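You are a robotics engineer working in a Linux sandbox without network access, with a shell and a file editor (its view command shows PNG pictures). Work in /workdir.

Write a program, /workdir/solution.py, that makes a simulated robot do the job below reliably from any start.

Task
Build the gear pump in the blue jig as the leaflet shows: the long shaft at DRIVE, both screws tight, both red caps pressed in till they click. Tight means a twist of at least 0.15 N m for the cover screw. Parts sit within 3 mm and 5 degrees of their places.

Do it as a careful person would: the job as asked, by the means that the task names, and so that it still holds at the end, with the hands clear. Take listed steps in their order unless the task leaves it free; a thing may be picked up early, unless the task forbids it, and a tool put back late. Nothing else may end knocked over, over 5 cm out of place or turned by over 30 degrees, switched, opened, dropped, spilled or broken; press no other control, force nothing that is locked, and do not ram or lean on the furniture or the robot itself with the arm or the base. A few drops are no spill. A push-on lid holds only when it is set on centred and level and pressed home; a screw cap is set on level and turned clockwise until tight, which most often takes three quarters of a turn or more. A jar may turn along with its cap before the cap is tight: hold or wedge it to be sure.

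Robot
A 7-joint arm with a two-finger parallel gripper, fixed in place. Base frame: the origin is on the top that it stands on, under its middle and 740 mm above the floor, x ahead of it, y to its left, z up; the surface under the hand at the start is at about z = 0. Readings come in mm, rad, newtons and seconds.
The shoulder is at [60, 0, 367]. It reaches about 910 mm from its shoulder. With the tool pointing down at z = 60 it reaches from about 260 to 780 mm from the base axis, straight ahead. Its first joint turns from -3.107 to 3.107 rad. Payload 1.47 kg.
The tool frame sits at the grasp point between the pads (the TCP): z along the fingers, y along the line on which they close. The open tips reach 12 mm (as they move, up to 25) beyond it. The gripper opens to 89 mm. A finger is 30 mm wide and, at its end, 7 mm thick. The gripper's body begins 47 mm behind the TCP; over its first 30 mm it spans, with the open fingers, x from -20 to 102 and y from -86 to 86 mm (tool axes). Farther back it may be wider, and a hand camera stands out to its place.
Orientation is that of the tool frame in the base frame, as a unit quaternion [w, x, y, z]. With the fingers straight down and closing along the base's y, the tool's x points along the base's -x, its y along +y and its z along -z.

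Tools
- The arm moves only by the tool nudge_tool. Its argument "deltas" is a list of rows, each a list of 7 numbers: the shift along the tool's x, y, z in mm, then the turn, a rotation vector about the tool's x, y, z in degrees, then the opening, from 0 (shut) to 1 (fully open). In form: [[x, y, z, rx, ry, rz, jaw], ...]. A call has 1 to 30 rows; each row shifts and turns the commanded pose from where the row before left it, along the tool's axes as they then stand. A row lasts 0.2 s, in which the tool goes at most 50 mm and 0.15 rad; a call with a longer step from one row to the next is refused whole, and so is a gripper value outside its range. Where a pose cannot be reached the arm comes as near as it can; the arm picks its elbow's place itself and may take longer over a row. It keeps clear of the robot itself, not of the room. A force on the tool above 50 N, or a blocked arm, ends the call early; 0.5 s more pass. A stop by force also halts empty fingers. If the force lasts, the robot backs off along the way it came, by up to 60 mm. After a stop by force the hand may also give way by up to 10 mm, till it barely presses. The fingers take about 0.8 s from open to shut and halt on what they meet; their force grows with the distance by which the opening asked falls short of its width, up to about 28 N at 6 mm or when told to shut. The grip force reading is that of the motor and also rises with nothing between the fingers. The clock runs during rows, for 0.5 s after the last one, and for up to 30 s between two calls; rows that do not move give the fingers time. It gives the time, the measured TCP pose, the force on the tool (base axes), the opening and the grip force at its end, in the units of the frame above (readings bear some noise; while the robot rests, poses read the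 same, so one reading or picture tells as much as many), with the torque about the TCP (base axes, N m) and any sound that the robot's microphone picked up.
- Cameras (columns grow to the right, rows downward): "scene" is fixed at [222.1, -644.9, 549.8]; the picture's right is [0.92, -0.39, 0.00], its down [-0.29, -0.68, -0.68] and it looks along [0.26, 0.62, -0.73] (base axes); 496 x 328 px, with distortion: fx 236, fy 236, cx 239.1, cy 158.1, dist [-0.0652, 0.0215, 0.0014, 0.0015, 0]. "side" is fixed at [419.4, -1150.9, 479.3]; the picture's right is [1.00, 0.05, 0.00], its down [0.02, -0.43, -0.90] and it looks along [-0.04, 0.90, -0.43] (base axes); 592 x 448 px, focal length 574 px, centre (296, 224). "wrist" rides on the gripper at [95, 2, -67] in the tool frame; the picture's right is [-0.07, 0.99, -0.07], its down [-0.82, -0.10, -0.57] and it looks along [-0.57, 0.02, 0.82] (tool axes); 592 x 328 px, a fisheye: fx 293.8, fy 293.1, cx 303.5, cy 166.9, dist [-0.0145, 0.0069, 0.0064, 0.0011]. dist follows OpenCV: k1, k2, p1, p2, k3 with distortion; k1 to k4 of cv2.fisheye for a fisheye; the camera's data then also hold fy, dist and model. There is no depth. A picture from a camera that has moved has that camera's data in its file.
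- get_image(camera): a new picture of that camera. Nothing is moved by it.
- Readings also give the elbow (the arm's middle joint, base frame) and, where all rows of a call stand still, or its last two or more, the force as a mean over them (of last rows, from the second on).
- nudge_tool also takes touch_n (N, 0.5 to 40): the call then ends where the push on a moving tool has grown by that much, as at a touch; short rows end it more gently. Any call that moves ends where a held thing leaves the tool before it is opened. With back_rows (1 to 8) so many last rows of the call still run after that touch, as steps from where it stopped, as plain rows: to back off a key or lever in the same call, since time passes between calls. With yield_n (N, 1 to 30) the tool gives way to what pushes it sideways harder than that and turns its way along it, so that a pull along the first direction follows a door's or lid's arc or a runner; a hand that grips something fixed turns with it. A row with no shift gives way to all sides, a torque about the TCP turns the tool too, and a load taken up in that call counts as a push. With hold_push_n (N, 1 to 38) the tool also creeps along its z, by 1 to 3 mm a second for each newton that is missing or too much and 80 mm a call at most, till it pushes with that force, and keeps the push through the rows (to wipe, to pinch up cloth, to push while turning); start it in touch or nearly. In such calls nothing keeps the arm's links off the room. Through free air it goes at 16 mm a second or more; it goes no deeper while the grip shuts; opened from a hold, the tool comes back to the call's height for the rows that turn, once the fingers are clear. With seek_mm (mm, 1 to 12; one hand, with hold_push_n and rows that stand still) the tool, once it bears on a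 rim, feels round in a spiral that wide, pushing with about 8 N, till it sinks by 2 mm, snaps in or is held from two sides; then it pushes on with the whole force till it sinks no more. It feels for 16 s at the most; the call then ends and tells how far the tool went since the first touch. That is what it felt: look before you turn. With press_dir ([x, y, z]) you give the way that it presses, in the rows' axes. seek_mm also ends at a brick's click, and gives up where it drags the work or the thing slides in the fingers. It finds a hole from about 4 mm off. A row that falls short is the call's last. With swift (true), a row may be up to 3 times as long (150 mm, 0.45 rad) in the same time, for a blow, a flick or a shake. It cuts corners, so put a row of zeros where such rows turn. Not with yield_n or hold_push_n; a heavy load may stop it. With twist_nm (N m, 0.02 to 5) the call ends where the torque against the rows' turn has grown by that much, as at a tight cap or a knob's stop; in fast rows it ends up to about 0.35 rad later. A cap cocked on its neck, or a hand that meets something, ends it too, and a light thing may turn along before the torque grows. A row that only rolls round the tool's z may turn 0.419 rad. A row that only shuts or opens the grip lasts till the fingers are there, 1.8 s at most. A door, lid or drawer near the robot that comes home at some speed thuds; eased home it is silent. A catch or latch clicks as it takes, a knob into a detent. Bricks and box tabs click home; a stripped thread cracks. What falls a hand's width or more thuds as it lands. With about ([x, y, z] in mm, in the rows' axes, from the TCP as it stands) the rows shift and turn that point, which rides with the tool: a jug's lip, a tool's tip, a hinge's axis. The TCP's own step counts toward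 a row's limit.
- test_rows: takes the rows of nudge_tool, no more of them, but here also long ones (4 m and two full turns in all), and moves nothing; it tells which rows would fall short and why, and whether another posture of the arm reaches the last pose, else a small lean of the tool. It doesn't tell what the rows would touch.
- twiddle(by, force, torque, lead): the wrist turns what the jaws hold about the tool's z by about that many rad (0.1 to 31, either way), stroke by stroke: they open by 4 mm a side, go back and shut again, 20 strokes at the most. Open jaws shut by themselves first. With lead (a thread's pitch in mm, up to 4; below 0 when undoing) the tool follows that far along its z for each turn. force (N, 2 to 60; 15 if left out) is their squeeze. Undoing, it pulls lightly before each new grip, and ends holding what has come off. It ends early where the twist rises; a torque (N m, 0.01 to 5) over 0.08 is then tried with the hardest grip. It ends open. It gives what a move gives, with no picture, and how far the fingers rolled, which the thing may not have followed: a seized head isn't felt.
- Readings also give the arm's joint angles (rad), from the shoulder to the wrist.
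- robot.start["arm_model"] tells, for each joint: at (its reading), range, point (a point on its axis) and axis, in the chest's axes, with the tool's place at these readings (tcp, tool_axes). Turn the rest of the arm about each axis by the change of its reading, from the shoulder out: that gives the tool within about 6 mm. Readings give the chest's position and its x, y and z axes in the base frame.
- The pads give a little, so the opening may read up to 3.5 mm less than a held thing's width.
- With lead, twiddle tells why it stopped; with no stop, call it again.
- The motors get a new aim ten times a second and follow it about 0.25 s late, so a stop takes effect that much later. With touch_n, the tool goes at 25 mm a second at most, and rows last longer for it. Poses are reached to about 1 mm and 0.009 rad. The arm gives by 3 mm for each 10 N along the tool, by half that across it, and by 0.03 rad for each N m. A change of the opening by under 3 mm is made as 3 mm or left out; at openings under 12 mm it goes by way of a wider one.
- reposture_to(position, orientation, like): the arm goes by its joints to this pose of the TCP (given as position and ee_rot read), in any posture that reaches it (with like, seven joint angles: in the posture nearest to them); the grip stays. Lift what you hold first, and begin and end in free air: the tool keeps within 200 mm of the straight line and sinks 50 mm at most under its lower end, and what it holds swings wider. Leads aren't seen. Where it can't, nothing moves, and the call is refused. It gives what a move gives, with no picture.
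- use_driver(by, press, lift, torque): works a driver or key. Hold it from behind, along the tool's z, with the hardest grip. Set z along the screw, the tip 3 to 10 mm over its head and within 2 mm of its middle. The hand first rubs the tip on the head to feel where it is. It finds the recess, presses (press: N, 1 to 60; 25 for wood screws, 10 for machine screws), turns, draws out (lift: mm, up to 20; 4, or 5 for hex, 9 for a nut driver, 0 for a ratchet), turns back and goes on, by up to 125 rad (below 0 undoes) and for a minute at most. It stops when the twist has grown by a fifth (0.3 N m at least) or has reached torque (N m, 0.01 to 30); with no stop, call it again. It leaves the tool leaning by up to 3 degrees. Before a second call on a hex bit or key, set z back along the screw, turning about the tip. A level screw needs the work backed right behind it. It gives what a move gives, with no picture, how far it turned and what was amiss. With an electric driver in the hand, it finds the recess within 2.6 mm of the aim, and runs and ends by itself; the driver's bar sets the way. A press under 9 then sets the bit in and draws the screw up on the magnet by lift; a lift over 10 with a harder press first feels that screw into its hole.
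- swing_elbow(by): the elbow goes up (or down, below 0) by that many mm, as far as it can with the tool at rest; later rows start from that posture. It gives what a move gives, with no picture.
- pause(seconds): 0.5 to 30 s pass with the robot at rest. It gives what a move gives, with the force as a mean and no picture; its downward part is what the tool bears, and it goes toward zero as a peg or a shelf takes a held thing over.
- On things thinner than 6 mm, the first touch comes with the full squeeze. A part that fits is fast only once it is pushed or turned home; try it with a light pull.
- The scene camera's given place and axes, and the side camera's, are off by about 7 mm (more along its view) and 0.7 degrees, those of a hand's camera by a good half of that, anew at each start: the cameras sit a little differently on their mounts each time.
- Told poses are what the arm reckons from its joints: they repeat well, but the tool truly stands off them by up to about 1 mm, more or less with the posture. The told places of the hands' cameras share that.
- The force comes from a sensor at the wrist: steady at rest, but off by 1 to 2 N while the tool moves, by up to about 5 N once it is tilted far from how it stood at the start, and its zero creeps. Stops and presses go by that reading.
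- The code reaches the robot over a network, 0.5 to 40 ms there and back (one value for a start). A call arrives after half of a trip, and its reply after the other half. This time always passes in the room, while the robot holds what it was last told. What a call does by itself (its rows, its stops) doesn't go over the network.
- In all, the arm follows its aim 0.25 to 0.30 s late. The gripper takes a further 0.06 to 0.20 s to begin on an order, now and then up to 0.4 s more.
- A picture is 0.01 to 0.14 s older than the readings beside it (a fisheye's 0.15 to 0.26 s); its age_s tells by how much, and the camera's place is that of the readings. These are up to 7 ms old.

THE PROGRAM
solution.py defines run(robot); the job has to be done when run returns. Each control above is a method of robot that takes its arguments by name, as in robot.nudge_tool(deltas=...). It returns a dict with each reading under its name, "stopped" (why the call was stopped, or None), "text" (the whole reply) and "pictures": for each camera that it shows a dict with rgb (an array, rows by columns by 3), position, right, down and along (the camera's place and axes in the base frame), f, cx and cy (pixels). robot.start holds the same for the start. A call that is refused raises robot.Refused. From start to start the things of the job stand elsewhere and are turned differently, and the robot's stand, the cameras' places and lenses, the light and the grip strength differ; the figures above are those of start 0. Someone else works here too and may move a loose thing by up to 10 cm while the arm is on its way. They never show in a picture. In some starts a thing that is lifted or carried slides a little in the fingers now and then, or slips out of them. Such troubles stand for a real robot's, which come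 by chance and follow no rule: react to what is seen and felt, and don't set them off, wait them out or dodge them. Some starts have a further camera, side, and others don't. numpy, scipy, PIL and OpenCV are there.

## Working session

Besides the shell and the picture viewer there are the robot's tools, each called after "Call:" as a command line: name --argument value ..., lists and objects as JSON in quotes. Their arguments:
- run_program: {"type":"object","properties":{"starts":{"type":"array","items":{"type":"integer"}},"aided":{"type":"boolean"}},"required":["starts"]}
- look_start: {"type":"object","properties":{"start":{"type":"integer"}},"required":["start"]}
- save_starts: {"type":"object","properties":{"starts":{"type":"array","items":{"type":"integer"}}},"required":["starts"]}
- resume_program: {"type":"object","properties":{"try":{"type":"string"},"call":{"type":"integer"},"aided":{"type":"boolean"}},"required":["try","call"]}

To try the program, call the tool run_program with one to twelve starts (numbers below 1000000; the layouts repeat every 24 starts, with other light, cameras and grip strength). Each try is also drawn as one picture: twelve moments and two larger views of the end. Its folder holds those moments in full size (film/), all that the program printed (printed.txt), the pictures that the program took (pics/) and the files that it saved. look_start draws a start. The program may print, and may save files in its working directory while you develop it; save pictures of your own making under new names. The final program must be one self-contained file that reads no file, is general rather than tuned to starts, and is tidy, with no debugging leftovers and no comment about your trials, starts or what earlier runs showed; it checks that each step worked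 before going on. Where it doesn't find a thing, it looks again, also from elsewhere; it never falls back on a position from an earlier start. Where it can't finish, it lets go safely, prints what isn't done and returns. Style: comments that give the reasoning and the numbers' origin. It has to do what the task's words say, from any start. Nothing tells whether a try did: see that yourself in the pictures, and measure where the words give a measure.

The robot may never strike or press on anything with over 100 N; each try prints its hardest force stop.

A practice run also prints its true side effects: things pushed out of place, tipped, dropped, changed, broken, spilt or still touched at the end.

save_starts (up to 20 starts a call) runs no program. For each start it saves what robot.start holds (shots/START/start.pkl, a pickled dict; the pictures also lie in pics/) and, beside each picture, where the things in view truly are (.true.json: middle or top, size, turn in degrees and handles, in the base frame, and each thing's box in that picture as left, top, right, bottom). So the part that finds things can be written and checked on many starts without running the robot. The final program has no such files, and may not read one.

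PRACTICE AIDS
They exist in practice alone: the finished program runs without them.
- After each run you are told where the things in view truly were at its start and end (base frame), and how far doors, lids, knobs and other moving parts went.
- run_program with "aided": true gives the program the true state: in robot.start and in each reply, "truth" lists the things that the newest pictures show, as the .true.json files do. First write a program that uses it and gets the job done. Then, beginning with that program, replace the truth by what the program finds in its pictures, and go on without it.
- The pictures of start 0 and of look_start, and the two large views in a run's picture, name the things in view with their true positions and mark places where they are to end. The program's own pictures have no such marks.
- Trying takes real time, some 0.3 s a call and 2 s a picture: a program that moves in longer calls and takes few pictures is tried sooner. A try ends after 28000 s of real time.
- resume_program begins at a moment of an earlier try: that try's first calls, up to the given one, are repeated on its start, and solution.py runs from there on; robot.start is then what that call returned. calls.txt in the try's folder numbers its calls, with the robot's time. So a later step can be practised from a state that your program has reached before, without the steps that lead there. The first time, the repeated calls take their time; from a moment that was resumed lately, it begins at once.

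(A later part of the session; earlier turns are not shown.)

View /workdir/runs/056_start95/film.png

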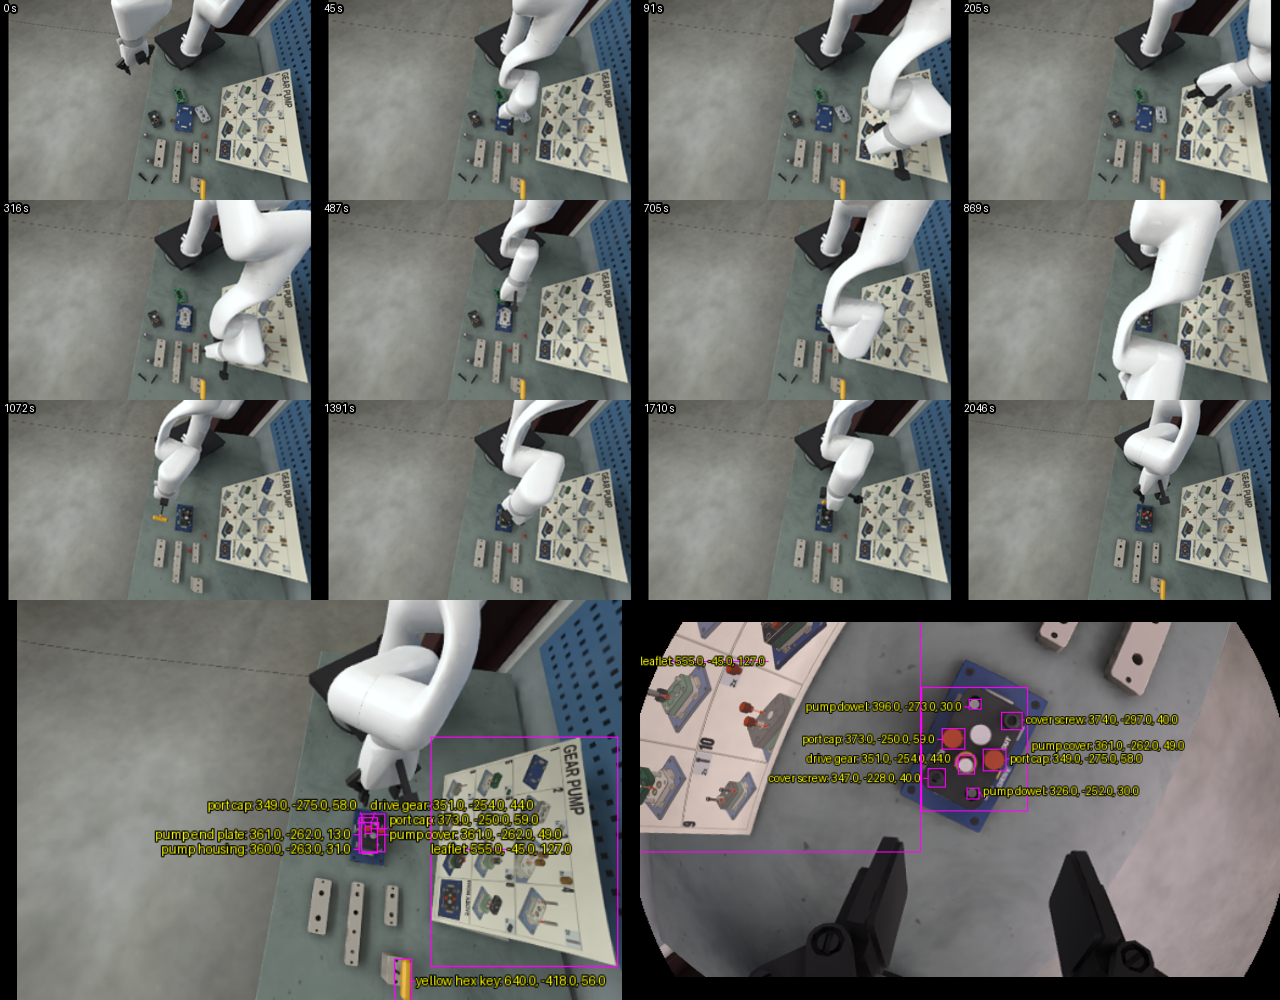

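```bash
cd /workdir && for s in 103 105 113 99 91 92 93 94 95 96; do echo $s $(grep -E "TAMP cap|tamp.*heard" runs/056_start$s/log.txt | sed -E 's/^ *([0-9]+).*(heard.{0,22}|TAMP.*).*/\1 \2;/' | tail -4 | tr -d '\n'); done; ./lg 056_start91 308 326 | cut -c1-130
```

```text
103 820 heard: snap;822 TAMP cap -0.3;865 heard: snap;867 TAMP cap -0.5;
105 894 heard: snap;896 TAMP cap -0.5;967 heard: snap;969 TAMP cap -0.1;
113 874 heard: snap;876 TAMP cap -0.0;917 heard: snap;919 TAMP cap 0.1;
99 1034 heard: snap;1036 TAMP cap -0.4;1077 heard: snap;1079 TAMP cap -0.6;
91 1018 heard: snap;1020 TAMP cap -0.4;1063 heard: snap;1065 TAMP cap -0.5;
92 815 heard: snap;817 TAMP cap -0.5;858 heard: snap;860 TAMP cap -0.4;
93 898 heard: snap;900 TAMP cap 0.0;967 heard: snap;969 TAMP cap -0.3;
94 994 heard: snap;996 TAMP cap -0.5;1038 heard: snap;1040 TAMP cap -0.5;
95 1343 heard: snap;1345 TAMP cap -0.2;1388 heard: snap;1390 TAMP cap -0.4;
96 937 heard: snap;939 TAMP cap -0.5;980 heard: snap;982 TAMP cap -0.3;
 308 413.5 fit/advance/take/grasp/jaws [19.8 -114.6 15.9] F [0. 0.6 2.5] T 0.21 -0.35 0.06 w 54.1 
 309 415.5 fit/advance/take/withdraw [19.9 -114.4 41.3] F [0.6 -0.7 -4.2] T 0.10 0.08 -0.01 w 54.1 
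 310 416.9 fit/advance/insert/hover/travel/glide [18.8 -113.7 101.6] F [0.4 -0.8 -4.] T 0.12 0.04 0.00 w 54.1 
 311 418.9 fit/advance/insert/hover/travel/cross [-0.8 1.6 101.2] F [0.2 -0.5 -4.1] T 0.11 0.02 -0.01 w 54.1 
 312 419.9 fit/advance/insert/hover/travel [0.5 0.7 95.7] F [0.6 -0.7 -4.] T 0.11 0.06 -0.01 w 54.1 
 314 420.6 fit/advance/insert/picture PIC
 315 421.6 fit/advance/L [0.2 1.9 95.5] F [0.6 -0.7 -4.] T 0.10 0.06 -0.01 w 54.1 
 316 423.4 fit/advance/L/feel [-0.3 1.2 75.4] F [0.5 -0.8 -4.] T 0.11 0.06 -0.01 w 54.1 
 317 425.5 fit/advance/L/feel [-0.1 0.9 69.1] F [1. -1.6 -4.2] T 0.06 0.05 0.03 w 54.1 
 318 428.0 fit/advance/L/feel [-0.2 1.1 46.4] F [0.4 -1.8 -3.1] T 0.11 0.06 -0.04 w 54.1 stopped in row 10: the force on the tool 
 319 429.3 fit/advance/L/press/ease [-0.4 -0. 45.8] F [1.4 -0.7 -3.9] T 0.12 0.05 -0.02 w 54.1 stopped in row 3: the force on the 
 319 429.3 LOWERED housing calls 5 off [-0.4 1.5 -1.9 -0.1 0.2 0.1]
 320 430.8 fit/advance/insert/let_go/jaws [0.4 -0.5 46.3] F [0.8 -0.8 0.] T 0.11 0.12 0.00 w 60.8 
 321 432.3 fit/advance/insert/let_go [-0.3 -0.5 91.1] F [0.6 -1. 0.] T 0.15 0.08 -0.01 w 60.8 
 322 433.8 fit/secure/tamp/hover/travel [-0.5 20.4 80.3] F [0.6 -0.7 -0.4] T 0.09 0.08 0.00 w 0.0 
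 323 436.2 fit/secure/tamp/feel [0. 20.6 60.1] F [0.3 -0.5 0.1] T 0.12 0.06 0.00 w 0.0 stopped in row 9: the force on the tool cha
 324 437.1 fit/secure/tamp [-0.9 19.6 80.6] F [0.3 -0.7 -0.3] T 0.10 0.03 -0.01 w 0.0 
 324 437.1 TAMP housing -0.1
 325 440.4 fit/secure/inspect/look/travel/cross [-51.2 -23.7 114.] F [0.4 -0.6 -0.3] T 0.07 0.03 0.03 w 0.0 
 326 441.3 fit/secure/inspect/look/travel [-51.1 -23.9 113.8] F [0.4 -0.8 -0.5] T 0.10 0.03 0.03 w 0.0 
```

```bash
cd /workdir && cat src/04_camera.py src/05_search.py | head -460
```

```text
# ---------------------------------------------------------------------------------------------
# Pictures
# ---------------------------------------------------------------------------------------------

def ramp(values, low, high):
    return np.clip((values - low) / (high - low), 0, 1)


class View:
    """A picture with its camera. Colours are kept as logarithms: light then only adds to them."""

    def __init__(self, picture, mount=np.eye(4), hand=None):
        self.picture = picture
        axes = np.array([picture["right"], picture["down"], picture["along"]]).T
        self.told = rigid(picture["position"], axes)
        self.pose = self.told @ mount
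        # The 6 keeps the grain in black areas from turning into large steps.
        self.colour = np.log(cv2.GaussianBlur(picture["rgb"].astype(np.float32), (0, 0), 0.6) + 6)
        self.clear = np.zeros(self.colour.shape[:2], np.uint8)
        self.clear[3:-3, 3:-3] = 1
        self.top_colour, self.materials = None, {}
        if hand is not None:
            self.mask_hand(*hand)

    def mask_hand(self, tool, opening):
        """Blanks the fingers and their links, with room for the error of the camera's mount."""
        inner, tip = opening / 2, tip_reach(opening)
        slack = 1.0 if np.abs(self.pose - self.told).max() > 1e-6 else 5.0
        for side in (-1, 1):
            for outer, near, far in ((7, 0, 15), (13, 14, 40), (20, 33, 55), (45, 50, 75)):
                corners = block((-16 - slack, 16 + slack), (inner - slack, inner + outer + slack),
                                (tip - far, tip - near + slack), 100) * [1, side, 1]
                self.cover(place(tool, corners))

    def cover(self, points, rim=0):
        """Blanks a small convex thing, and so many pixels round it."""
        hull = cv2.convexHull(np.round(self.project(points)).astype(np.int32))
        cv2.fillConvexPoly(self.clear, hull, 0)
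        cv2.polylines(self.clear, [hull], True, 0, 2 * rim + 1)

    def blank(self, corners):
        """Blanks a flat polygon, as far as it lies ahead; its sides are curved in the picture."""
        rim = sides(corners, 0, 5)[:, :3]
        rim = rim[(rim - self.eye) @ self.pose[:3, 2] > 0]
        if len(rim):
            cv2.fillPoly(self.clear, [np.round(self.project(rim)).astype(np.int32)], 0)

    def strike_out(self, edges):
        """Blanks a narrow band along these edges."""
        ends = self.project(edges[:, None, :3] + [[-0.5], [0.5]] * edges[:, None, 3:])
        cv2.polylines(self.clear, list(np.round(ends[(np.abs(ends) < 1000).all((1, 2))]).astype(np.int32)), False, 0, 4)

    def copy(self):
        twin = copy.copy(self)
        twin.clear = self.clear.copy()
        return twin

    def learn_materials(self, top_points):
        """Maps from 0 to 255 of how well each pixel fits each material, given points of the bench top.

        Colours are taken relative to that top's, which cancels the light and the camera's cast.
        """
        pixels = self.project(top_points)
        samples = self.sample(self.colour, pixels)[self.shows(pixels)]
        self.top_colour = np.median(samples if len(samples) > 5 else self.colour[self.clear > 0], 0)
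        red, green, blue = cv2.split(cv2.GaussianBlur(self.colour, (0, 0), 0.7) - self.top_colour)
        warm, yellow = red - green, green - blue
        grey = ramp(np.hypot(warm - 0.09, yellow + 0.05), 0.4, 0.2)
        # The top is a little green even in shadow, and bare steel is not.
        steel = grey * ramp(0.6 * warm - 0.4 * yellow, 0.005, 0.06)
        maps = {
            "red": ramp(warm, 0.35, 0.9),
            "yellow": ramp(yellow, 0.3, 0.6),
            "brass": ramp(warm + yellow, 0.15, 0.4) * ramp(warm, 0.9, 0.6) * ramp(warm, -0.05, 0.1),
            "green": ramp(-warm, 0.1, 0.25) * ramp(yellow, -0.05, 0.08),
            "black": grey * ramp(green, -0.3, -0.9),
            "grey": grey,
            "steel": steel,
            "bright": steel * ramp(green, -0.7, -0.3)}
        self.materials = {name: np.round(255 * image).astype(np.uint8) for name, image in maps.items()}

    def tinted(self, material):
        """This view with the material's map as a fourth colour, to bring out the outline of such a part."""
        twin = copy.copy(self)
        tint = np.float32(0.3 / 255) * self.materials[material]
        if material == "yellow":        # strong enough to outweigh the edges between the handle's facets
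            _, green, blue = cv2.split(np.exp(self.colour - self.top_colour))
            tint = np.log(1 + 4 * np.maximum(green - blue, 0))
        twin.colour = np.dstack([self.colour, self.top_colour.mean() + tint])
        return twin

    @property
    def eye(self):
        return point(self.pose)

    def project(self, points, pose=None):
        pose = self.pose if pose is None else pose
        x, y, z = np.moveaxis((points - pose[:3, 3]) @ pose[:3, :3], -1, 0)
        lens = self.picture
        off_axis = np.arctan2(np.hypot(x, y), z)
        if lens.get("model") == "fisheye":
            bent = off_axis * np.polyval([*lens["dist"][::-1], 1], off_axis ** 2)
            u, v = np.array([x, y]) * bent / (np.hypot(x, y) + 1e-9)
        else:
            k1, k2, p1, p2, k3 = lens["dist"] if lens.get("dist") is not None else np.zeros(5)
            x, y = np.array([x, y]) / np.maximum(z, 1)
            r2 = x * x + y * y
            radial = np.polyval([k3, k2, k1, 1], r2)
            u = x * radial + 2 * p1 * x * y + p2 * (r2 + 2 * x * x)
            v = y * radial + p1 * (r2 + 2 * y * y) + 2 * p2 * x * y
        pixels = np.stack([lens["cx"] + lens["f"] * u, lens["cy"] + lens.get("fy", lens["f"]) * v], -1)
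        # Beyond 1.05 rad the fisheye's corners are black and the other lens models fold back.
        return np.where(off_axis[..., None] < 1.05, pixels, pixels * 0 + 5000 * unit(np.stack([u, v], -1)))

    @staticmethod
    def sample(image, pixels, method=cv2.INTER_LINEAR):
        # cv2.remap takes maps of under 32767 rows, so the pixels go in as rows of 512.
        flat = pixels.reshape(-1, 2).astype(np.float32)
        padded = np.vstack([flat, np.zeros((512 - len(flat) % 512, 2), np.float32)]).reshape(-1, 512, 2)
        values = cv2.remap(image, padded, None, method, borderMode=cv2.BORDER_REPLICATE)
        return values.reshape(-1, *image.shape[2:])[:len(flat)].reshape(pixels.shape[:-1] + image.shape[2:])

    def shows(self, pixels):
        return self.sample(self.clear, pixels, cv2.INTER_NEAREST) > 0

    def plan(self, images, frame, xs, ys):
        """The images as seen from straight above, on the plane z = 0 of the frame, and what of it is in view."""
        strips = np.array_split(np.stack(np.meshgrid(xs, ys, [0]), -1)[:, :, 0], 8)
        pixels = np.concatenate([self.project(place(frame, strip)).astype(np.float32) for strip in strips])
        return [self.sample(image, pixels) for image in images] + [self.shows(pixels)]

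    def trace(self, pose, edges):
        """Where the edges of a thing at this pose fall in the picture, and their normals there."""
        pixels = self.project(place(pose, edges[:, :3]))
        along = unit(self.project(place(pose, edges[:, :3] + 0.1 * edges[:, 3:])) - pixels)
        return pixels, along[..., ::-1] * [1, -1]

    def support(self, pixels, normals):
        """From 0 to 1: how clearly the colour changes across each piece of edge and not along it."""
        across, along = (np.mean((self.sample(self.colour, pixels + way) - self.sample(self.colour, pixels - way)) ** 2, -1)
                         for way in (normals, normals[..., ::-1] * [1, -1]))
        return np.maximum(across - 2 * along, 0) / (across + along + 0.08 ** 2)     # grain gives about 0.03

    def find_edges(self, pixels, normals, reach):
        """The strongest step of colour near each pixel, along its normal, and a weight for it."""
        offsets = np.arange(-reach - 1, reach + 1.01, 0.25)
        lines = pixels[:, None] + offsets[:, None] * normals[:, None]
        sideways = (normals[:, ::-1] * [1, -1])[:, None]
        # Blur is symmetric in plain brightness, so the step is located there.
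        profile = sum(np.exp(self.sample(self.colour, lines + k * sideways, cv2.INTER_CUBIC)) for k in (-0.7, 0, 0.7))
        steps = np.linalg.norm(profile[:, 4:] - profile[:, :-4], axis=2)
        contrast = steps / np.linalg.norm(profile[:, 2:-2], axis=2)
        offsets = offsets[2:-2]
        peaks = (steps[:, 1:-1] >= steps[:, 2:]) & (steps[:, 1:-1] >= steps[:, :-2])
        merit = (contrast * np.exp(-0.5 * (offsets / reach) ** 2))[:, 1:-1] * peaks
        rows, best = np.arange(len(pixels)), merit.argmax(1) + 1
        before, at, after = (steps[rows, best + k] for k in (-1, 0, 1))
        offset = offsets[best] + 0.125 * np.clip((before - after) / (before - 2 * at + after - 1e-6), -1, 1)
        found = pixels + offset[:, None] * normals
        return found, np.clip(contrast[rows, best] / 0.12, 0, 1) * peaks.any(1) * self.shows(found)


def apparent_lengths(edges, eye):
    return np.linalg.norm(np.cross(edges[:, 3:], unit(eye - edges[:, :3])), axis=1)


def fit_edges(views, model, start, spread, reaches):
    """Moves a model till its edges lie on those of the pictures.

    model.poses(values, view) gives the thing's pose and the camera's, model.edges(pose, view) the
    edges that can be seen. The spread says how far each value is expected to be from its start.
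    Returns the values and the share of the edges that were found within a pixel.
    """
    values = start = np.array(start, float)
    for reach in reaches:
        matches = []
        for view in views:
            pose, view.pose = model.poses(values, view)
            edges = model.edges(pose, view)
            pixels, normals = view.trace(pose, edges)
            seen = view.shows(pixels) & (apparent_lengths(edges, point(inverse(pose), *view.eye)) > 0.8)
            if seen.any():
                matches.append((view, edges[seen, :3], normals[seen],
                                *view.find_edges(pixels[seen], normals[seen], reach)))
        if not matches:
            return values, 0.0
        weights = np.concatenate([match[-1] for match in matches])

        def misses(trial):
            rows = []
            for view, points, normals, found, _ in matches:
                pose, camera = model.poses(trial, view)
                rows.append(((view.project(place(pose, points), camera) - found) * normals).sum(1))
            return np.concatenate(rows)

        values = least_squares(lambda trial: np.r_[misses(trial) * weights, 0.3 * (trial - start) / spread],
                               values, loss="cauchy", f_scale=max(0.4, reach / 4), max_nfev=12).x
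    return values, float(np.mean(weights * (np.abs(misses(values)) < 1)))


# ---------------------------------------------------------------------------------------------
# The jig
# ---------------------------------------------------------------------------------------------
# Its frame sits in the middle of its top, with the DRIVE mark on the -y side.

JIG_THICKNESS = 10
JIG_OUTLINE = rectangle(-75, 75, -45, 45)
JIG_STOPS = ([rectangle(47, 56, -16, 16, 10) * [x, 1, 1] for x in (-1, 1)]
             + [rectangle(26, 42, 28, 36, 10) * [x, y, 1] for x in (-1, 1) for y in (-1, 1)])
DRIVE_MARK = np.array([[DRIVE_X - 5.5, -36.3, 0], [DRIVE_X + 5.5, -36.3, 0], [DRIVE_X, -28.8, 0]])

# The racks are bolted down with the jig: their tops, and for each kind of part its holes as
# (x, y, bottom, top).
RACKS = [rectangle(130, 320, -35, -5, 12), rectangle(135, 265, -132, -88, 8), rectangle(125, 220, 56, 84, 6)]
KEY_HOLDER = rectangle(282, 338, 55, 95, 40)
KEY_HANDLE = rectangle(272, 348, 64, 86, 111)
BACK_PANEL = rectangle(-700, 700, 450, 500, 900)
GEAR_HOLES = [(170, -110, -4, 8), (230, -110, -4, 8)]
RACK_HOLES = {DOWEL: [(159, -20, -6, 12), (203, -20, -6, 12)], SCREW: [(247, -20, -6, 12), (291, -20, -6, 12)],
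              CAP: [(150, 70, -2, 6), (195, 70, -2, 6)], DRIVE_GEAR: GEAR_HOLES, IDLER_GEAR: GEAR_HOLES,
              KEY: [(310, 75, -6, 40)]}


class JigModel:
    """Values: the jig's x, y, z (unless its height is given) and yaw, then the six errors of the camera's mount."""
    MARKS = np.vstack([sides(DRIVE_MARK, 1, 2)]
                      + [loop(circle(x, y, 0, 4.25, 16)) for x in (-66, 66) for y in (-36, 36)])

    def __init__(self, racks, height=None):
        self.height = height
        # The racks' rims are chamfered.
        self.rims = np.vstack([sides(JIG_OUTLINE, 4, 6)] + [sides(corners - [0, 0, 1.2], 6, 6) for corners in racks])

    def poses(self, values, view):
        x, y, z, yaw = values[:4]
        return shift(x, y, z if self.height is None else self.height) @ spin("z", yaw), view.told @ twist(values[4:])

    def edges(self, pose, view):
        """On a block's near sides its top meets a flank of the same colour, which gives no clean edge."""
        rays = unit(point(inverse(pose), *view.eye) - self.rims[:, :3])
        return np.vstack([self.rims[(np.cross(self.rims[:, 3:], rays)[:, 2] > 0) & (rays[:, 2] > 0.5)], self.MARKS])


def blue_patches(view):
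    """Blue patches at table height, as (misfit to the jig's size, pose)."""
    red, green, blue = np.moveaxis(view.colour, -1, 0)
    mask = ((blue - red > 0.4) & (blue - green > 0.14)).astype(np.float32)
    cell = 2.5
    xs, ys = np.arange(-300, 900, cell), np.arange(-850, 850, cell)
    plan, seen = view.plan([mask], shift(0, 0, JIG_THICKNESS / 2), xs, ys)
    plan = cv2.morphologyEx(((plan > 0.5) & seen).astype(np.uint8), cv2.MORPH_CLOSE, np.ones((3, 3)))
    patches = []
    for outline in cv2.findContours(plan, cv2.RETR_EXTERNAL, cv2.CHAIN_APPROX_SIMPLE)[0]:
        (x, y), size, yaw = cv2.minAreaRect((outline * cell + [xs[0], ys[0]]).astype(np.float32))
        area = cv2.contourArea(outline) * cell ** 2
        if area > 2500 and max(size) < 240:
            misfit = abs(max(size) / 150 - 1) + abs(min(size) / 90 - 1) + 1 - area / np.prod(size)
            patches.append((misfit, shift(x, y, JIG_THICKNESS / 2) @ spin("z", yaw + 90 * (size[0] < size[1]))))
    return patches


def mark_yellowness(view, jig):
    """How yellow the yellowest spot is where the jig's DRIVE arrow ought to be."""
    plan, seen = view.plan([view.colour], jig, np.arange(-21, -4), np.arange(-41, -25))
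    return np.where(seen, plan[..., 0] - plan[..., 2], -1).max()


# ---------------------------------------------------------------------------------------------
# Finding the leaflet and the parts
# ---------------------------------------------------------------------------------------------

LEAFLET = place(spin("x", 62), rectangle(-211, 211, 0, 297))        # an A3 sheet that leans back


def find_leaflet(views, table):
    """The leaflet's pose behind the jig: where an A3 outline is brighter inside than outside."""
    rim = np.vstack([stretch(a, b, 25) for a, b in zip(LEAFLET, np.roll(LEAFLET, -1, 0))])
    inward = np.cross(point(spin("x", 62), z=1), unit(rim[:, 3:]))
    best = table
    for steps, band in (((range(-300, 400, 14), range(70, 380, 10), range(-36, 37, 3)), 9),
                        ((range(-12, 13, 2), range(-9, 10), np.arange(-3, 3.1, 0.5)), 3)):
        x, y, yaw = combinations(*steps)
        poses = best @ shift(x, y, 0) @ spin("z", yaw)
        gain, count = 0, 0
        for view, chunk in itertools.product(views, np.array_split(np.arange(len(rim)), 18)):
            inner, outer = (view.project(place(poses, (rim[:, :3] + k * band * inward)[chunk])) for k in (1, -1))
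            red = np.ascontiguousarray(view.colour[..., 0])
            seen = view.shows(inner) & view.shows(outer)
            gain = gain + (np.clip((view.sample(red, inner) - view.sample(red, outer)) / 0.3, -1, 1) * seen).sum(1)
            count = count + seen.sum(1)
        # An outline that is mostly out of sight must not win on a few points.
        score = gain / (count + 20)
        best = poses[score.argmax()]
    return best, score.max()


class Plan:
    """A patch of the bench seen from straight above, merged from several views, at any height."""
    CELL = 1.5
    PAD = 50        # cells all round, so that a part near the border can be laid over the maps

    def __init__(self, views, frame, half_x, half_y):
        self.views, self.frame = views, frame
        self.xs, self.ys = (np.arange(-half, half, self.CELL) for half in (half_x, half_y))
        self.levels = {}

    def level(self, height):
        """Maps, 0 to 255, of the edges in eight directions and of the materials at that height."""
        height = 5 * round(height / 5)
        if height not in self.levels:
            frame = raised(self.frame, height)
            sums, total = defaultdict(int), 1e-4
            for view in self.views:
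                colour, *layers, seen = view.plan([view.colour, *view.materials.values()], frame, self.xs, self.ys)
                colour = np.dstack([colour, np.float32(0.3 / 255) * layers[list(view.materials).index("steel")]])
                x, y, z = point(inverse(frame), *view.eye)
                # Outlines keep their shape only when seen steeply, so those views count most.
                weight = (z * z / (z * z + (self.xs - x) ** 2 + (self.ys[:, None] - y) ** 2)) ** 4
                weight = (weight * cv2.erode(seen.astype(np.uint8), None)).astype(np.float32)
                dx, dy = (cv2.Sobel(colour, -1, *order, scale=0.25) for order in ((1, 0), (0, 1)))
                xx, xy, yy = ((a * b).mean(2) for a, b in ((dx, dx), (dx, dy), (dy, dy)))
                for name, layer in zip(view.materials, layers):
                    sums[name] += weight * layer
                for k in range(8):
                    across = (yy - xx) * np.cos(k * np.pi / 4).item() - 2 * xy * np.sin(k * np.pi / 4).item()
                    sums[k] += 255 * weight * cv2.dilate(np.maximum(across, 0) / (xx + yy + 0.1 ** 2), np.ones((2, 2)))
                total += weight
            self.levels[height] = {key: np.pad((image / total).astype(np.uint8), self.PAD) for key, image in sums.items()}
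        return self.levels[height]

    def match(self, points, keys):
        """For each cell, the mean of the named maps at these offsets from it."""
        total = np.zeros((len(self.ys), len(self.xs)), np.uint16)
        for (x, y, z), key in zip(points, keys):
            row, column = self.PAD + round(y / self.CELL), self.PAD + round(x / self.CELL)
            total += self.level(z)[key][row:row + len(self.ys), column:column + len(self.xs)]
        return total / np.float32(255 * len(points))

    def search(self, kind, tilt, free, count):
        """The likeliest poses of such a part at rest on the free cells, the best first."""
        rest = kind.resting(tilt)
        eye = point(inverse(rest), z=1000)
        edges = kind.edges(eye)
        edges = edges[apparent_lengths(edges, eye) > 0.7 * np.linalg.norm(edges[:, 3:], axis=1)]
        edges = edges[::1 + len(edges) // 120]
        yaws = kind.yaws(tilt)
        scores = np.zeros((len(yaws), *free.shape), np.uint8)
        for k, pose in enumerate(spin("z", yaws) @ rest):
            score = self.match(place(pose, edges[:, :3]), np.round(bearing(edges[:, 3:] @ pose[:3, :3].T) / 22.5) % 8)
            for name, points in kind.swatches(eye).items():
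                score *= ramp(self.match(place(pose, points), [name] * len(points)), 0, 0.7)
            scores[k] = 255 * score * free
        for _ in range(count):
            # At each of the best places, the three best ways round are passed on.
            _, row, column = np.unravel_index(scores.argmax(), scores.shape)
            top, left = max(row - 8, 0), max(column - 8, 0)
            near = scores[:, top:row + 9, left:column + 9]
            for _ in range(3):
                k, row, column = np.unravel_index(near.argmax(), near.shape)
                if near[k, row, column] > 30:
                    yield self.frame @ shift(self.xs[left + column], self.ys[top + row], 0) @ spin("z", yaws[k])
                near[np.abs(wrap(yaws - yaws[k])) < min(30, yaws[-1] / 4 + 1)] = 0
            near[:] = 0


class Sighting:
    """A part fitted to some views. Values: x, y, z and yaw from a spot on its support, and its tilt.

    What lies below the floor is hidden in a hole.
    """

    def __init__(self, views, kind, spot, tilt=0, floor=-np.inf, reaches=(4, 2.5, 1.5)):
        self.kind, self.spot, self.floor = kind, spot, floor
        # A lying gear may be propped on something or hang over an edge, so its tilt is left open.
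        spread = [3, 3, 0.1, 10, 2 if tilt and isinstance(kind, Gear) else 0.01]
        values, _ = fit_edges(views, self, [0, 0, 0, 0, tilt], spread, reaches)
        self.fitted = self.poses(values, views[0])[0]
        self.quality, self.evidence = self.rate(views)
        # Each view is off by up to a millimetre, which the fit takes up as a false height of up to 3. More counts
        # against it: from above, only the height of its head tells which way up a cap stands.
        self.evidence *= 1 - 0.3 * ramp(abs(values[2]), 3, 10)
        # The part is slid along the line of sight, back onto its support.
        ray = sum(unit(point(self.fitted, z=kind.length / 2) - view.eye) for view in views) @ spot[:3, :3]
        self.spot = spot @ shift(*values[:3] - ray * values[2] / ray[2]) @ spin("z", values[3])
        self.tilt = values[4]
        self.pose = self.spot @ kind.resting(self.tilt)

    def poses(self, values, view):
        return self.spot @ shift(*values[:3]) @ spin("z", values[3]) @ self.kind.resting(values[4]), view.pose

    def again(self, views):
        return Sighting(views, self.kind, self.spot, self.tilt)

    def edges(self, pose, view):
        edges = self.kind.edges(point(inverse(pose), *view.eye))
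        return edges[place(pose, edges[:, :3])[:, 2] > self.floor]

    @property
    def middle(self):
        return point(self.pose, z=self.kind.length / 2)

    def overlaps(self, other):
        """No two parts can bring their axes within 8 mm, and no two gears their teeth within 24."""
        if isinstance(self.kind, Gear) and isinstance(other.kind, Gear):
            if np.linalg.norm((point(self.pose, z=21) - point(other.pose, z=21))[:2]) < 22:
                return True
        mine, theirs = (place(s.pose, block((0, 0), (0, 0), (4, s.kind.length - 4), 4))[:, :2] for s in (self, other))
        return np.linalg.norm(mine[:, None] - theirs, axis=2).min() < (7 if self.kind is SCREW else 10)

    def rate(self, views):
        """How much of the part's outline and colour the views bear out, from 0 to 1, and what that weighs."""
        found, length, fits = 0, 1e-9, {}
        for view in views:
            eye = point(inverse(self.fitted), *view.eye)
            edges = self.edges(self.fitted, view)
            pixels, normals = view.trace(self.fitted, edges)
            lengths = apparent_lengths(edges, eye) * view.shows(pixels)
            found, length = found + lengths @ view.support(pixels, normals), length + lengths.sum()
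            for name, points in self.kind.swatches(eye).items():
                pixels = view.project(place(self.fitted, points))
                fits.setdefault(name, []).extend(view.sample(view.materials[name], pixels)[view.shows(pixels)] / 255)
        quality = found / length * np.prod([ramp(sum(values) / (len(values) + 1), 0.15, 0.6) for values in fits.values()])
        # Clutter alone reaches a quality of about 0.2; of two good fits the larger explains more.
        return quality, (quality - 0.2) * np.sqrt(length / len(views))


class Propped(Sighting):
    """A part that has fallen onto something, so that all of its pose is open. Its spot is on the bench top."""

    def __init__(self, views, kind, guess, spot):
        self.kind, self.guess, self.spot, self.floor = kind, guess, spot, -np.inf
        values, _ = fit_edges(views, self, np.zeros(6), [10, 10, 10, 20, 20, 10], (12, 7, 4, 2.5, 1.5))
        self.pose = self.fitted = self.poses(values, views[0])[0]
        self.tilt = tilt_of(self.pose)
        self.quality, evidence = self.rate(views)
        self.evidence = evidence - 2        # with so much freedom, a chance fit comes out better too

    def poses(self, values, view):
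        top = shift(0, 0, self.kind.length)
        return self.guess @ top @ twist(values) @ inverse(top), view.pose

    def again(self, views):
        return Sighting(views, self.kind, self.pose)


def nearest_views(views, target, count=3):
    """The views from nearest by that show the target, without those from much farther off."""
    showing = [view for view in views if view.shows(view.project(target + circle(0, 0, 0, 8, 6))).mean() > 0.4]
    showing.sort(key=lambda view: np.linalg.norm(view.eye - target))
    return [view for view in showing[:count]
            if np.linalg.norm(view.eye - target) < 1.3 * np.linalg.norm(showing[0].eye - target)]
```

```bash
cd /workdir && cat src/06_bench.py; awk 'length>120{print FILENAME":"FNR":"length}' src/*.py | tr '\n' ' '
```

```text
# ---------------------------------------------------------------------------------------------
# What is known about the bench
# ---------------------------------------------------------------------------------------------

# The plainest come first: what has been recognised is blanked for the rest. The two gears can be
# taken for each other, so they are decided together.
SEARCH_ORDER = [(KEY,), (COVER,), (HOUSING,), (END_PLATE,), (CAP,), (BUSH,), (SCREW,), (DRIVE_GEAR, IDLER_GEAR),
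                (DOWEL,)]


def grown(corners, margin):
    return corners + margin * sum(unit(corners - np.roll(corners, way, 0)) for way in (-1, 1))


class Part:
    def __init__(self, kind):
        self.kind = kind
        self.seen = None        # its last Sighting, while it lies loose
        self.laid = None        # its pose as it was put down, till it is looked at again
        self.seat = None        # its pose in the pump's frame, once it is in the pump
        self.where = None       # where its middle was last seen, put down or lost
        self.release = None     # the move with which it could be taken as it was let go
        self.tries = 0
        self.doubted = self.pressed = False

    def is_near(self, centre):
        return self.where is not None and np.linalg.norm((self.where - centre)[:2]) < 60


class Bench:
    def __init__(self, jig, leaflet):
        self.jig = self.pump = jig
        self.leaflet = leaflet
        kinds = [END_PLATE, HOUSING, COVER, DRIVE_GEAR, IDLER_GEAR] + 2 * [BUSH, DOWEL, SCREW, CAP] + [KEY]
        self.parts = [Part(kind) for kind in kinds]
        self.key = self.parts[-1]
        self.misses = []        # sightings at which the jaws shut on nothing

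    @property
    def top(self):
        """A frame on the bench top, under the jig."""
        return raised(self.jig, -JIG_THICKNESS)

    def frame_of(self, kind):
        """The frame in which such a part's seat is given."""
        return self.jig if kind is KEY else self.pump

    def fixtures(self):
        return [place(self.jig, corners) for corners in [JIG_OUTLINE, *JIG_STOPS, *RACKS, KEY_HOLDER]]

    def ledges(self):
        """Level tops onto which a part may fall, each as a frame and its half sizes."""
        tops = [(self.jig, corners) for corners in [JIG_OUTLINE, *RACKS, KEY_HOLDER]]
        slab = self.top_slab()
        if slab:
            tops.append((self.pump @ slab.seat, Slab.OUTLINE + [0, 0, slab.kind.length]))
        return [(frame @ shift(*corners.mean(0)), *(np.ptp(corners, axis=0)[:2] / 2 + 30)) for frame, corners in tops]

    def ledge_edges(self):
        """The outlines of those things, and of the holes in them."""
        rims = [sides(corners * [1, 1, 0] + [0, 0, height], 0, 5) for corners in self.fixtures()
                for height in (corners[0, 2] - 0.5, self.top[2, 3])]
        rims += [loop(place(self.jig, circle(x, y, top, kind.sections[0, 2] + 0.5, 12)))
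                 for kind, holes in RACK_HOLES.items() for x, y, _, top in holes]
        slab = self.top_slab()
        if slab:
            pose, marks = self.pump @ slab.seat, slab.kind.rims
            rims += [np.c_[place(pose, marks[:, :3]), marks[:, 3:] @ pose[:3, :3].T]]
            rims += [sides(place(pose, Slab.OUTLINE + [0, 0, height]), 0, 5) for height in (0, slab.kind.length)]
        return np.vstack(rims)

    def holes(self, kind):
        """Where such a part may stand in a hole, each as its spot and the height of the hole's mouth."""
        holes = [(self.jig, hole) for hole in RACK_HOLES.get(kind, [])]
        if kind is CAP and self.top_slab() and self.top_slab().kind is COVER:
            taken = [part.seat[1, 3] for part in self.parts if part.kind is CAP and part.seat is not None]
            holes += [(self.pump, (x, y, 45.3, 52)) for x, y in PORTS if not np.isclose(y, taken).any()]
        return [(frame @ shift(x, y, bottom), frame[2, 3] + top) for frame, (x, y, bottom, top) in holes]

    def part_obstacles(self, parts):
        poses = [part.seen.pose if part.seen else part.laid if part.seat is None else self.pump @ part.seat for part in parts]
        return [points for part, pose in zip(parts, poses) if pose is not None for points in part.kind.obstacles(pose)]

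    def room(self, without=None):
        # The leaflet is a flight of steps up its slope; its prop reaches 195 mm back.
        leaflet = [place(self.leaflet, rectangle(-214, 214, y, 195, min(268, (y + 9) * np.tan(np.radians(62)))))
                   for y in range(-3, 140, 6)]
        parts = self.part_obstacles([part for part in self.parts if part is not without])
        if not (without and without.kind is KEY):       # the key is tall, so its place is shunned even unseen
            parts.append(place(self.jig, KEY_HANDLE))
        lost = [part.kind.length for part in self.parts if not part.seen and part.seat is None and part is not without]
        return HeightMap(self.top[2, 3], STAND + self.fixtures() + [place(self.jig, BACK_PANEL)] + leaflet + parts,
                         unseen=self.jig[2, 3] + max(lost, default=-np.inf))

    def prepare(self, view):
        """Blanks the leaflet, whose drawings look like parts, and learns the colours."""
        view.blank(place(self.leaflet, LEAFLET * 1.03 - [0, 4, 0]))
        points = place(self.top, block((-330, 480), (-215, 260), (0.5, 0.5), 10))
        view.learn_materials(points[self.room().above(points, 8) > 0])
        return view

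    def top_slab(self):
        return max((part for part in self.parts if part.seat is not None and isinstance(part.kind, Slab)),
                   key=lambda part: part.seat[2, 3], default=None)

    def find_pump(self, views):
        """The pump can shift by a millimetre in the jig. Tells whether its top was made out."""
        slab = self.top_slab()
        seen = Sighting(views, slab.kind, self.pump @ slab.seat, reaches=(6, 3, 1.5))
        pump = seen.fitted @ inverse(slab.seat)
        found = seen.quality > 0.4 and np.abs(untwist(inverse(self.jig) @ pump)).max() < 4
        if found:
            self.pump = raised(pump, self.jig[2, 3] - pump[2, 3])
        return found

    def recognise(self, views, parts, frame, half_x, half_y):
        """Looks for these loose parts in a patch of the bench. Those that are not there count as lost."""
        for part in parts:
            part.seen = part.laid = None
        views = [view.copy() for view in views]
        for view in views if frame[2, 3] > self.top[2, 3] + 1 else []:
            view.strike_out(self.ledge_edges())     # a bright corner looks much like a dowel
        rest = [view.copy() for view in views]
        for view, corners in itertools.product(rest, self.fixtures()):
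            for drop in np.arange(0, corners[0, 2] - frame[2, 3] - 0.5, 3):
                view.blank(grown(corners, 1.5) - [0, 0, drop])
        plan = Plan(rest, frame, half_x, half_y)
        for kinds in SEARCH_ORDER:
            wanted = [part for part in parts if part.kind in kinds]
            if not wanted:
                continue
            for view, points in itertools.product(rest, self.part_obstacles(self.parts)):
                if points[:, 2].max() > frame[2, 3] + 1:
                    view.cover(np.maximum(points, [-np.inf, -np.inf, frame[2, 3]]), 2)
            for view, points in itertools.product(views, self.part_obstacles([self.key])):
                view.cover(points, 2)       # it may hide what stands in the racks
            options = {kind: self.sightings(kind, views, plan) for kind in {part.kind for part in wanted}}
            choices = [choice for choice in itertools.product(*[options[part.kind] + [None] for part in wanted])
                       if not any(a and b and a.overlaps(b) for a, b in itertools.combinations(choice, 2))]
            best = max(choices, key=lambda choice: sum(seen.evidence for seen in choice if seen))
            for part, seen in zip(wanted, best):
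                part.seen, part.where = seen, seen.middle if seen else part.where

    def recognise_on_ledges(self, views, part):
        found, where = [], part.where
        for patch in self.ledges():
            self.recognise(views, [part], *patch)
            found += filter(None, [part.seen])
        part.seen = max(found, key=lambda seen: seen.evidence, default=None)
        part.where = part.seen.middle if part.seen else where

    def sightings(self, kind, views, plan):
        """Whatever looks like this kind of part, on the bench top or in its rack."""
        x, y = np.meshgrid(plan.xs, plan.ys)
        free = np.abs(self.room().above(place(plan.frame, np.stack([x, y, 0 * x], -1)), 2, OVERHANG)) < 1
        guesses = [(False, spot, tilt, -np.inf) for tilt in kind.rests for spot in plan.search(kind, tilt, free, 3)]
        for spot, mouth in self.holes(kind):
            if (np.abs(point(inverse(plan.frame) @ spot)[:2]) < [plan.xs[-1], plan.ys[-1]]).all():
                guesses += [(True, spot @ spin("z", yaw), 0, mouth) for yaw in kind.yaws(0)[::2]]
        found = []
        for racked, spot, tilt, floor in guesses:
            middle = point(spot @ kind.resting(tilt), z=kind.length / 2)
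            near = [view.tinted(kind.material) for view in nearest_views(views if racked else plan.views, middle)]
            if near:
                # The key leans in its holder, by up to 5 mm at the handle.
                found.append(Sighting(near, kind, spot, tilt, floor, (12, 7) * (kind is KEY) + (4, 2.5, 1.5)))
                # A chance match is unlikely in one given hole, but the bench's bright edge is like a lying dowel.
                found[-1].evidence += 1 if racked else -0.7 * (kind is DOWEL and middle[2] < self.jig[2, 3])
        # Lying flat, a slab gives about 14 and the key 10.
        if (isinstance(kind, (Slab, Key)) and plan.frame[2, 3] < self.jig[2, 3] - 1
                and all(seen.evidence < (7 if kind is KEY else 10) for seen in found)):
            found += self.propped(kind, views, plan)
        return [seen for seen in found if seen.evidence > 1.3
                and sum(miss.kind is kind and np.linalg.norm(miss.middle - seen.middle) < 4 for miss in self.misses) < 2
                and not any(part.seen and part.seen.overlaps(seen) for part in self.parts)]

    def propped(self, kind, views, plan):
        """Whatever looks like this slab or the key at any slant, from the bench top up to the pump's height."""
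        views, found = [view.copy() for view in views], []
        for view in views:
            view.strike_out(self.ledge_edges())
            for points in self.part_obstacles([part for part in self.parts if part.seen]):
                view.cover(points)
        for height in range(5, 70, 12):
            level = Plan(views, raised(plan.frame, height), -plan.xs[0], -plan.ys[0])
            guesses = list(level.search(kind, 180 * (kind is KEY), np.ones((len(plan.ys), len(plan.xs))), 1))
            if kind is KEY and guesses:     # that has found its handle, about which the shaft may stand at any angle
                tilts = np.outer((1, -1), range(70, 150, 12)).ravel()
                guesses = raised(guesses[0], kind.length - Key.HANDLE) @ spin("y", tilts) @ shift(0, 0, -Key.HANDLE)
            for guess in guesses:
                near = [view.tinted(kind.material) for view in nearest_views(views, point(guess, z=kind.length))]
                found += [Propped(near, kind, guess, plan.frame)] if near else []
        return [seen for seen in found if seen.quality > 0.55]


src/02_parts.py:138:121 src/02_parts.py:186:122 src/03_robot.py:298:124 src/04_camera.py:140:124 src/05_search.py:61:122 src/05_search.py:155:122 src/06_bench.py:81:126 src/07_looking.py:57:123 src/07_looking.py:212:133 src/07_looking.py:215:123 src/07_looking.py:237:125 src/08_grips.py:47:123 src/08_grips.py:61:122 src/08_grips.py:100:122 src/08_grips.py:124:121 src/08_grips.py:195:122 src/08_grips.py:261:121 src/08_grips.py:332:121 src/08_grips.py:340:121 src/09_hand.py:36:127 src/09_hand.py:87:122 src/09_hand.py:134:127 src/09_hand.py:249:124 src/10_job.py:78:124 src/10_job.py:116:122 
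```

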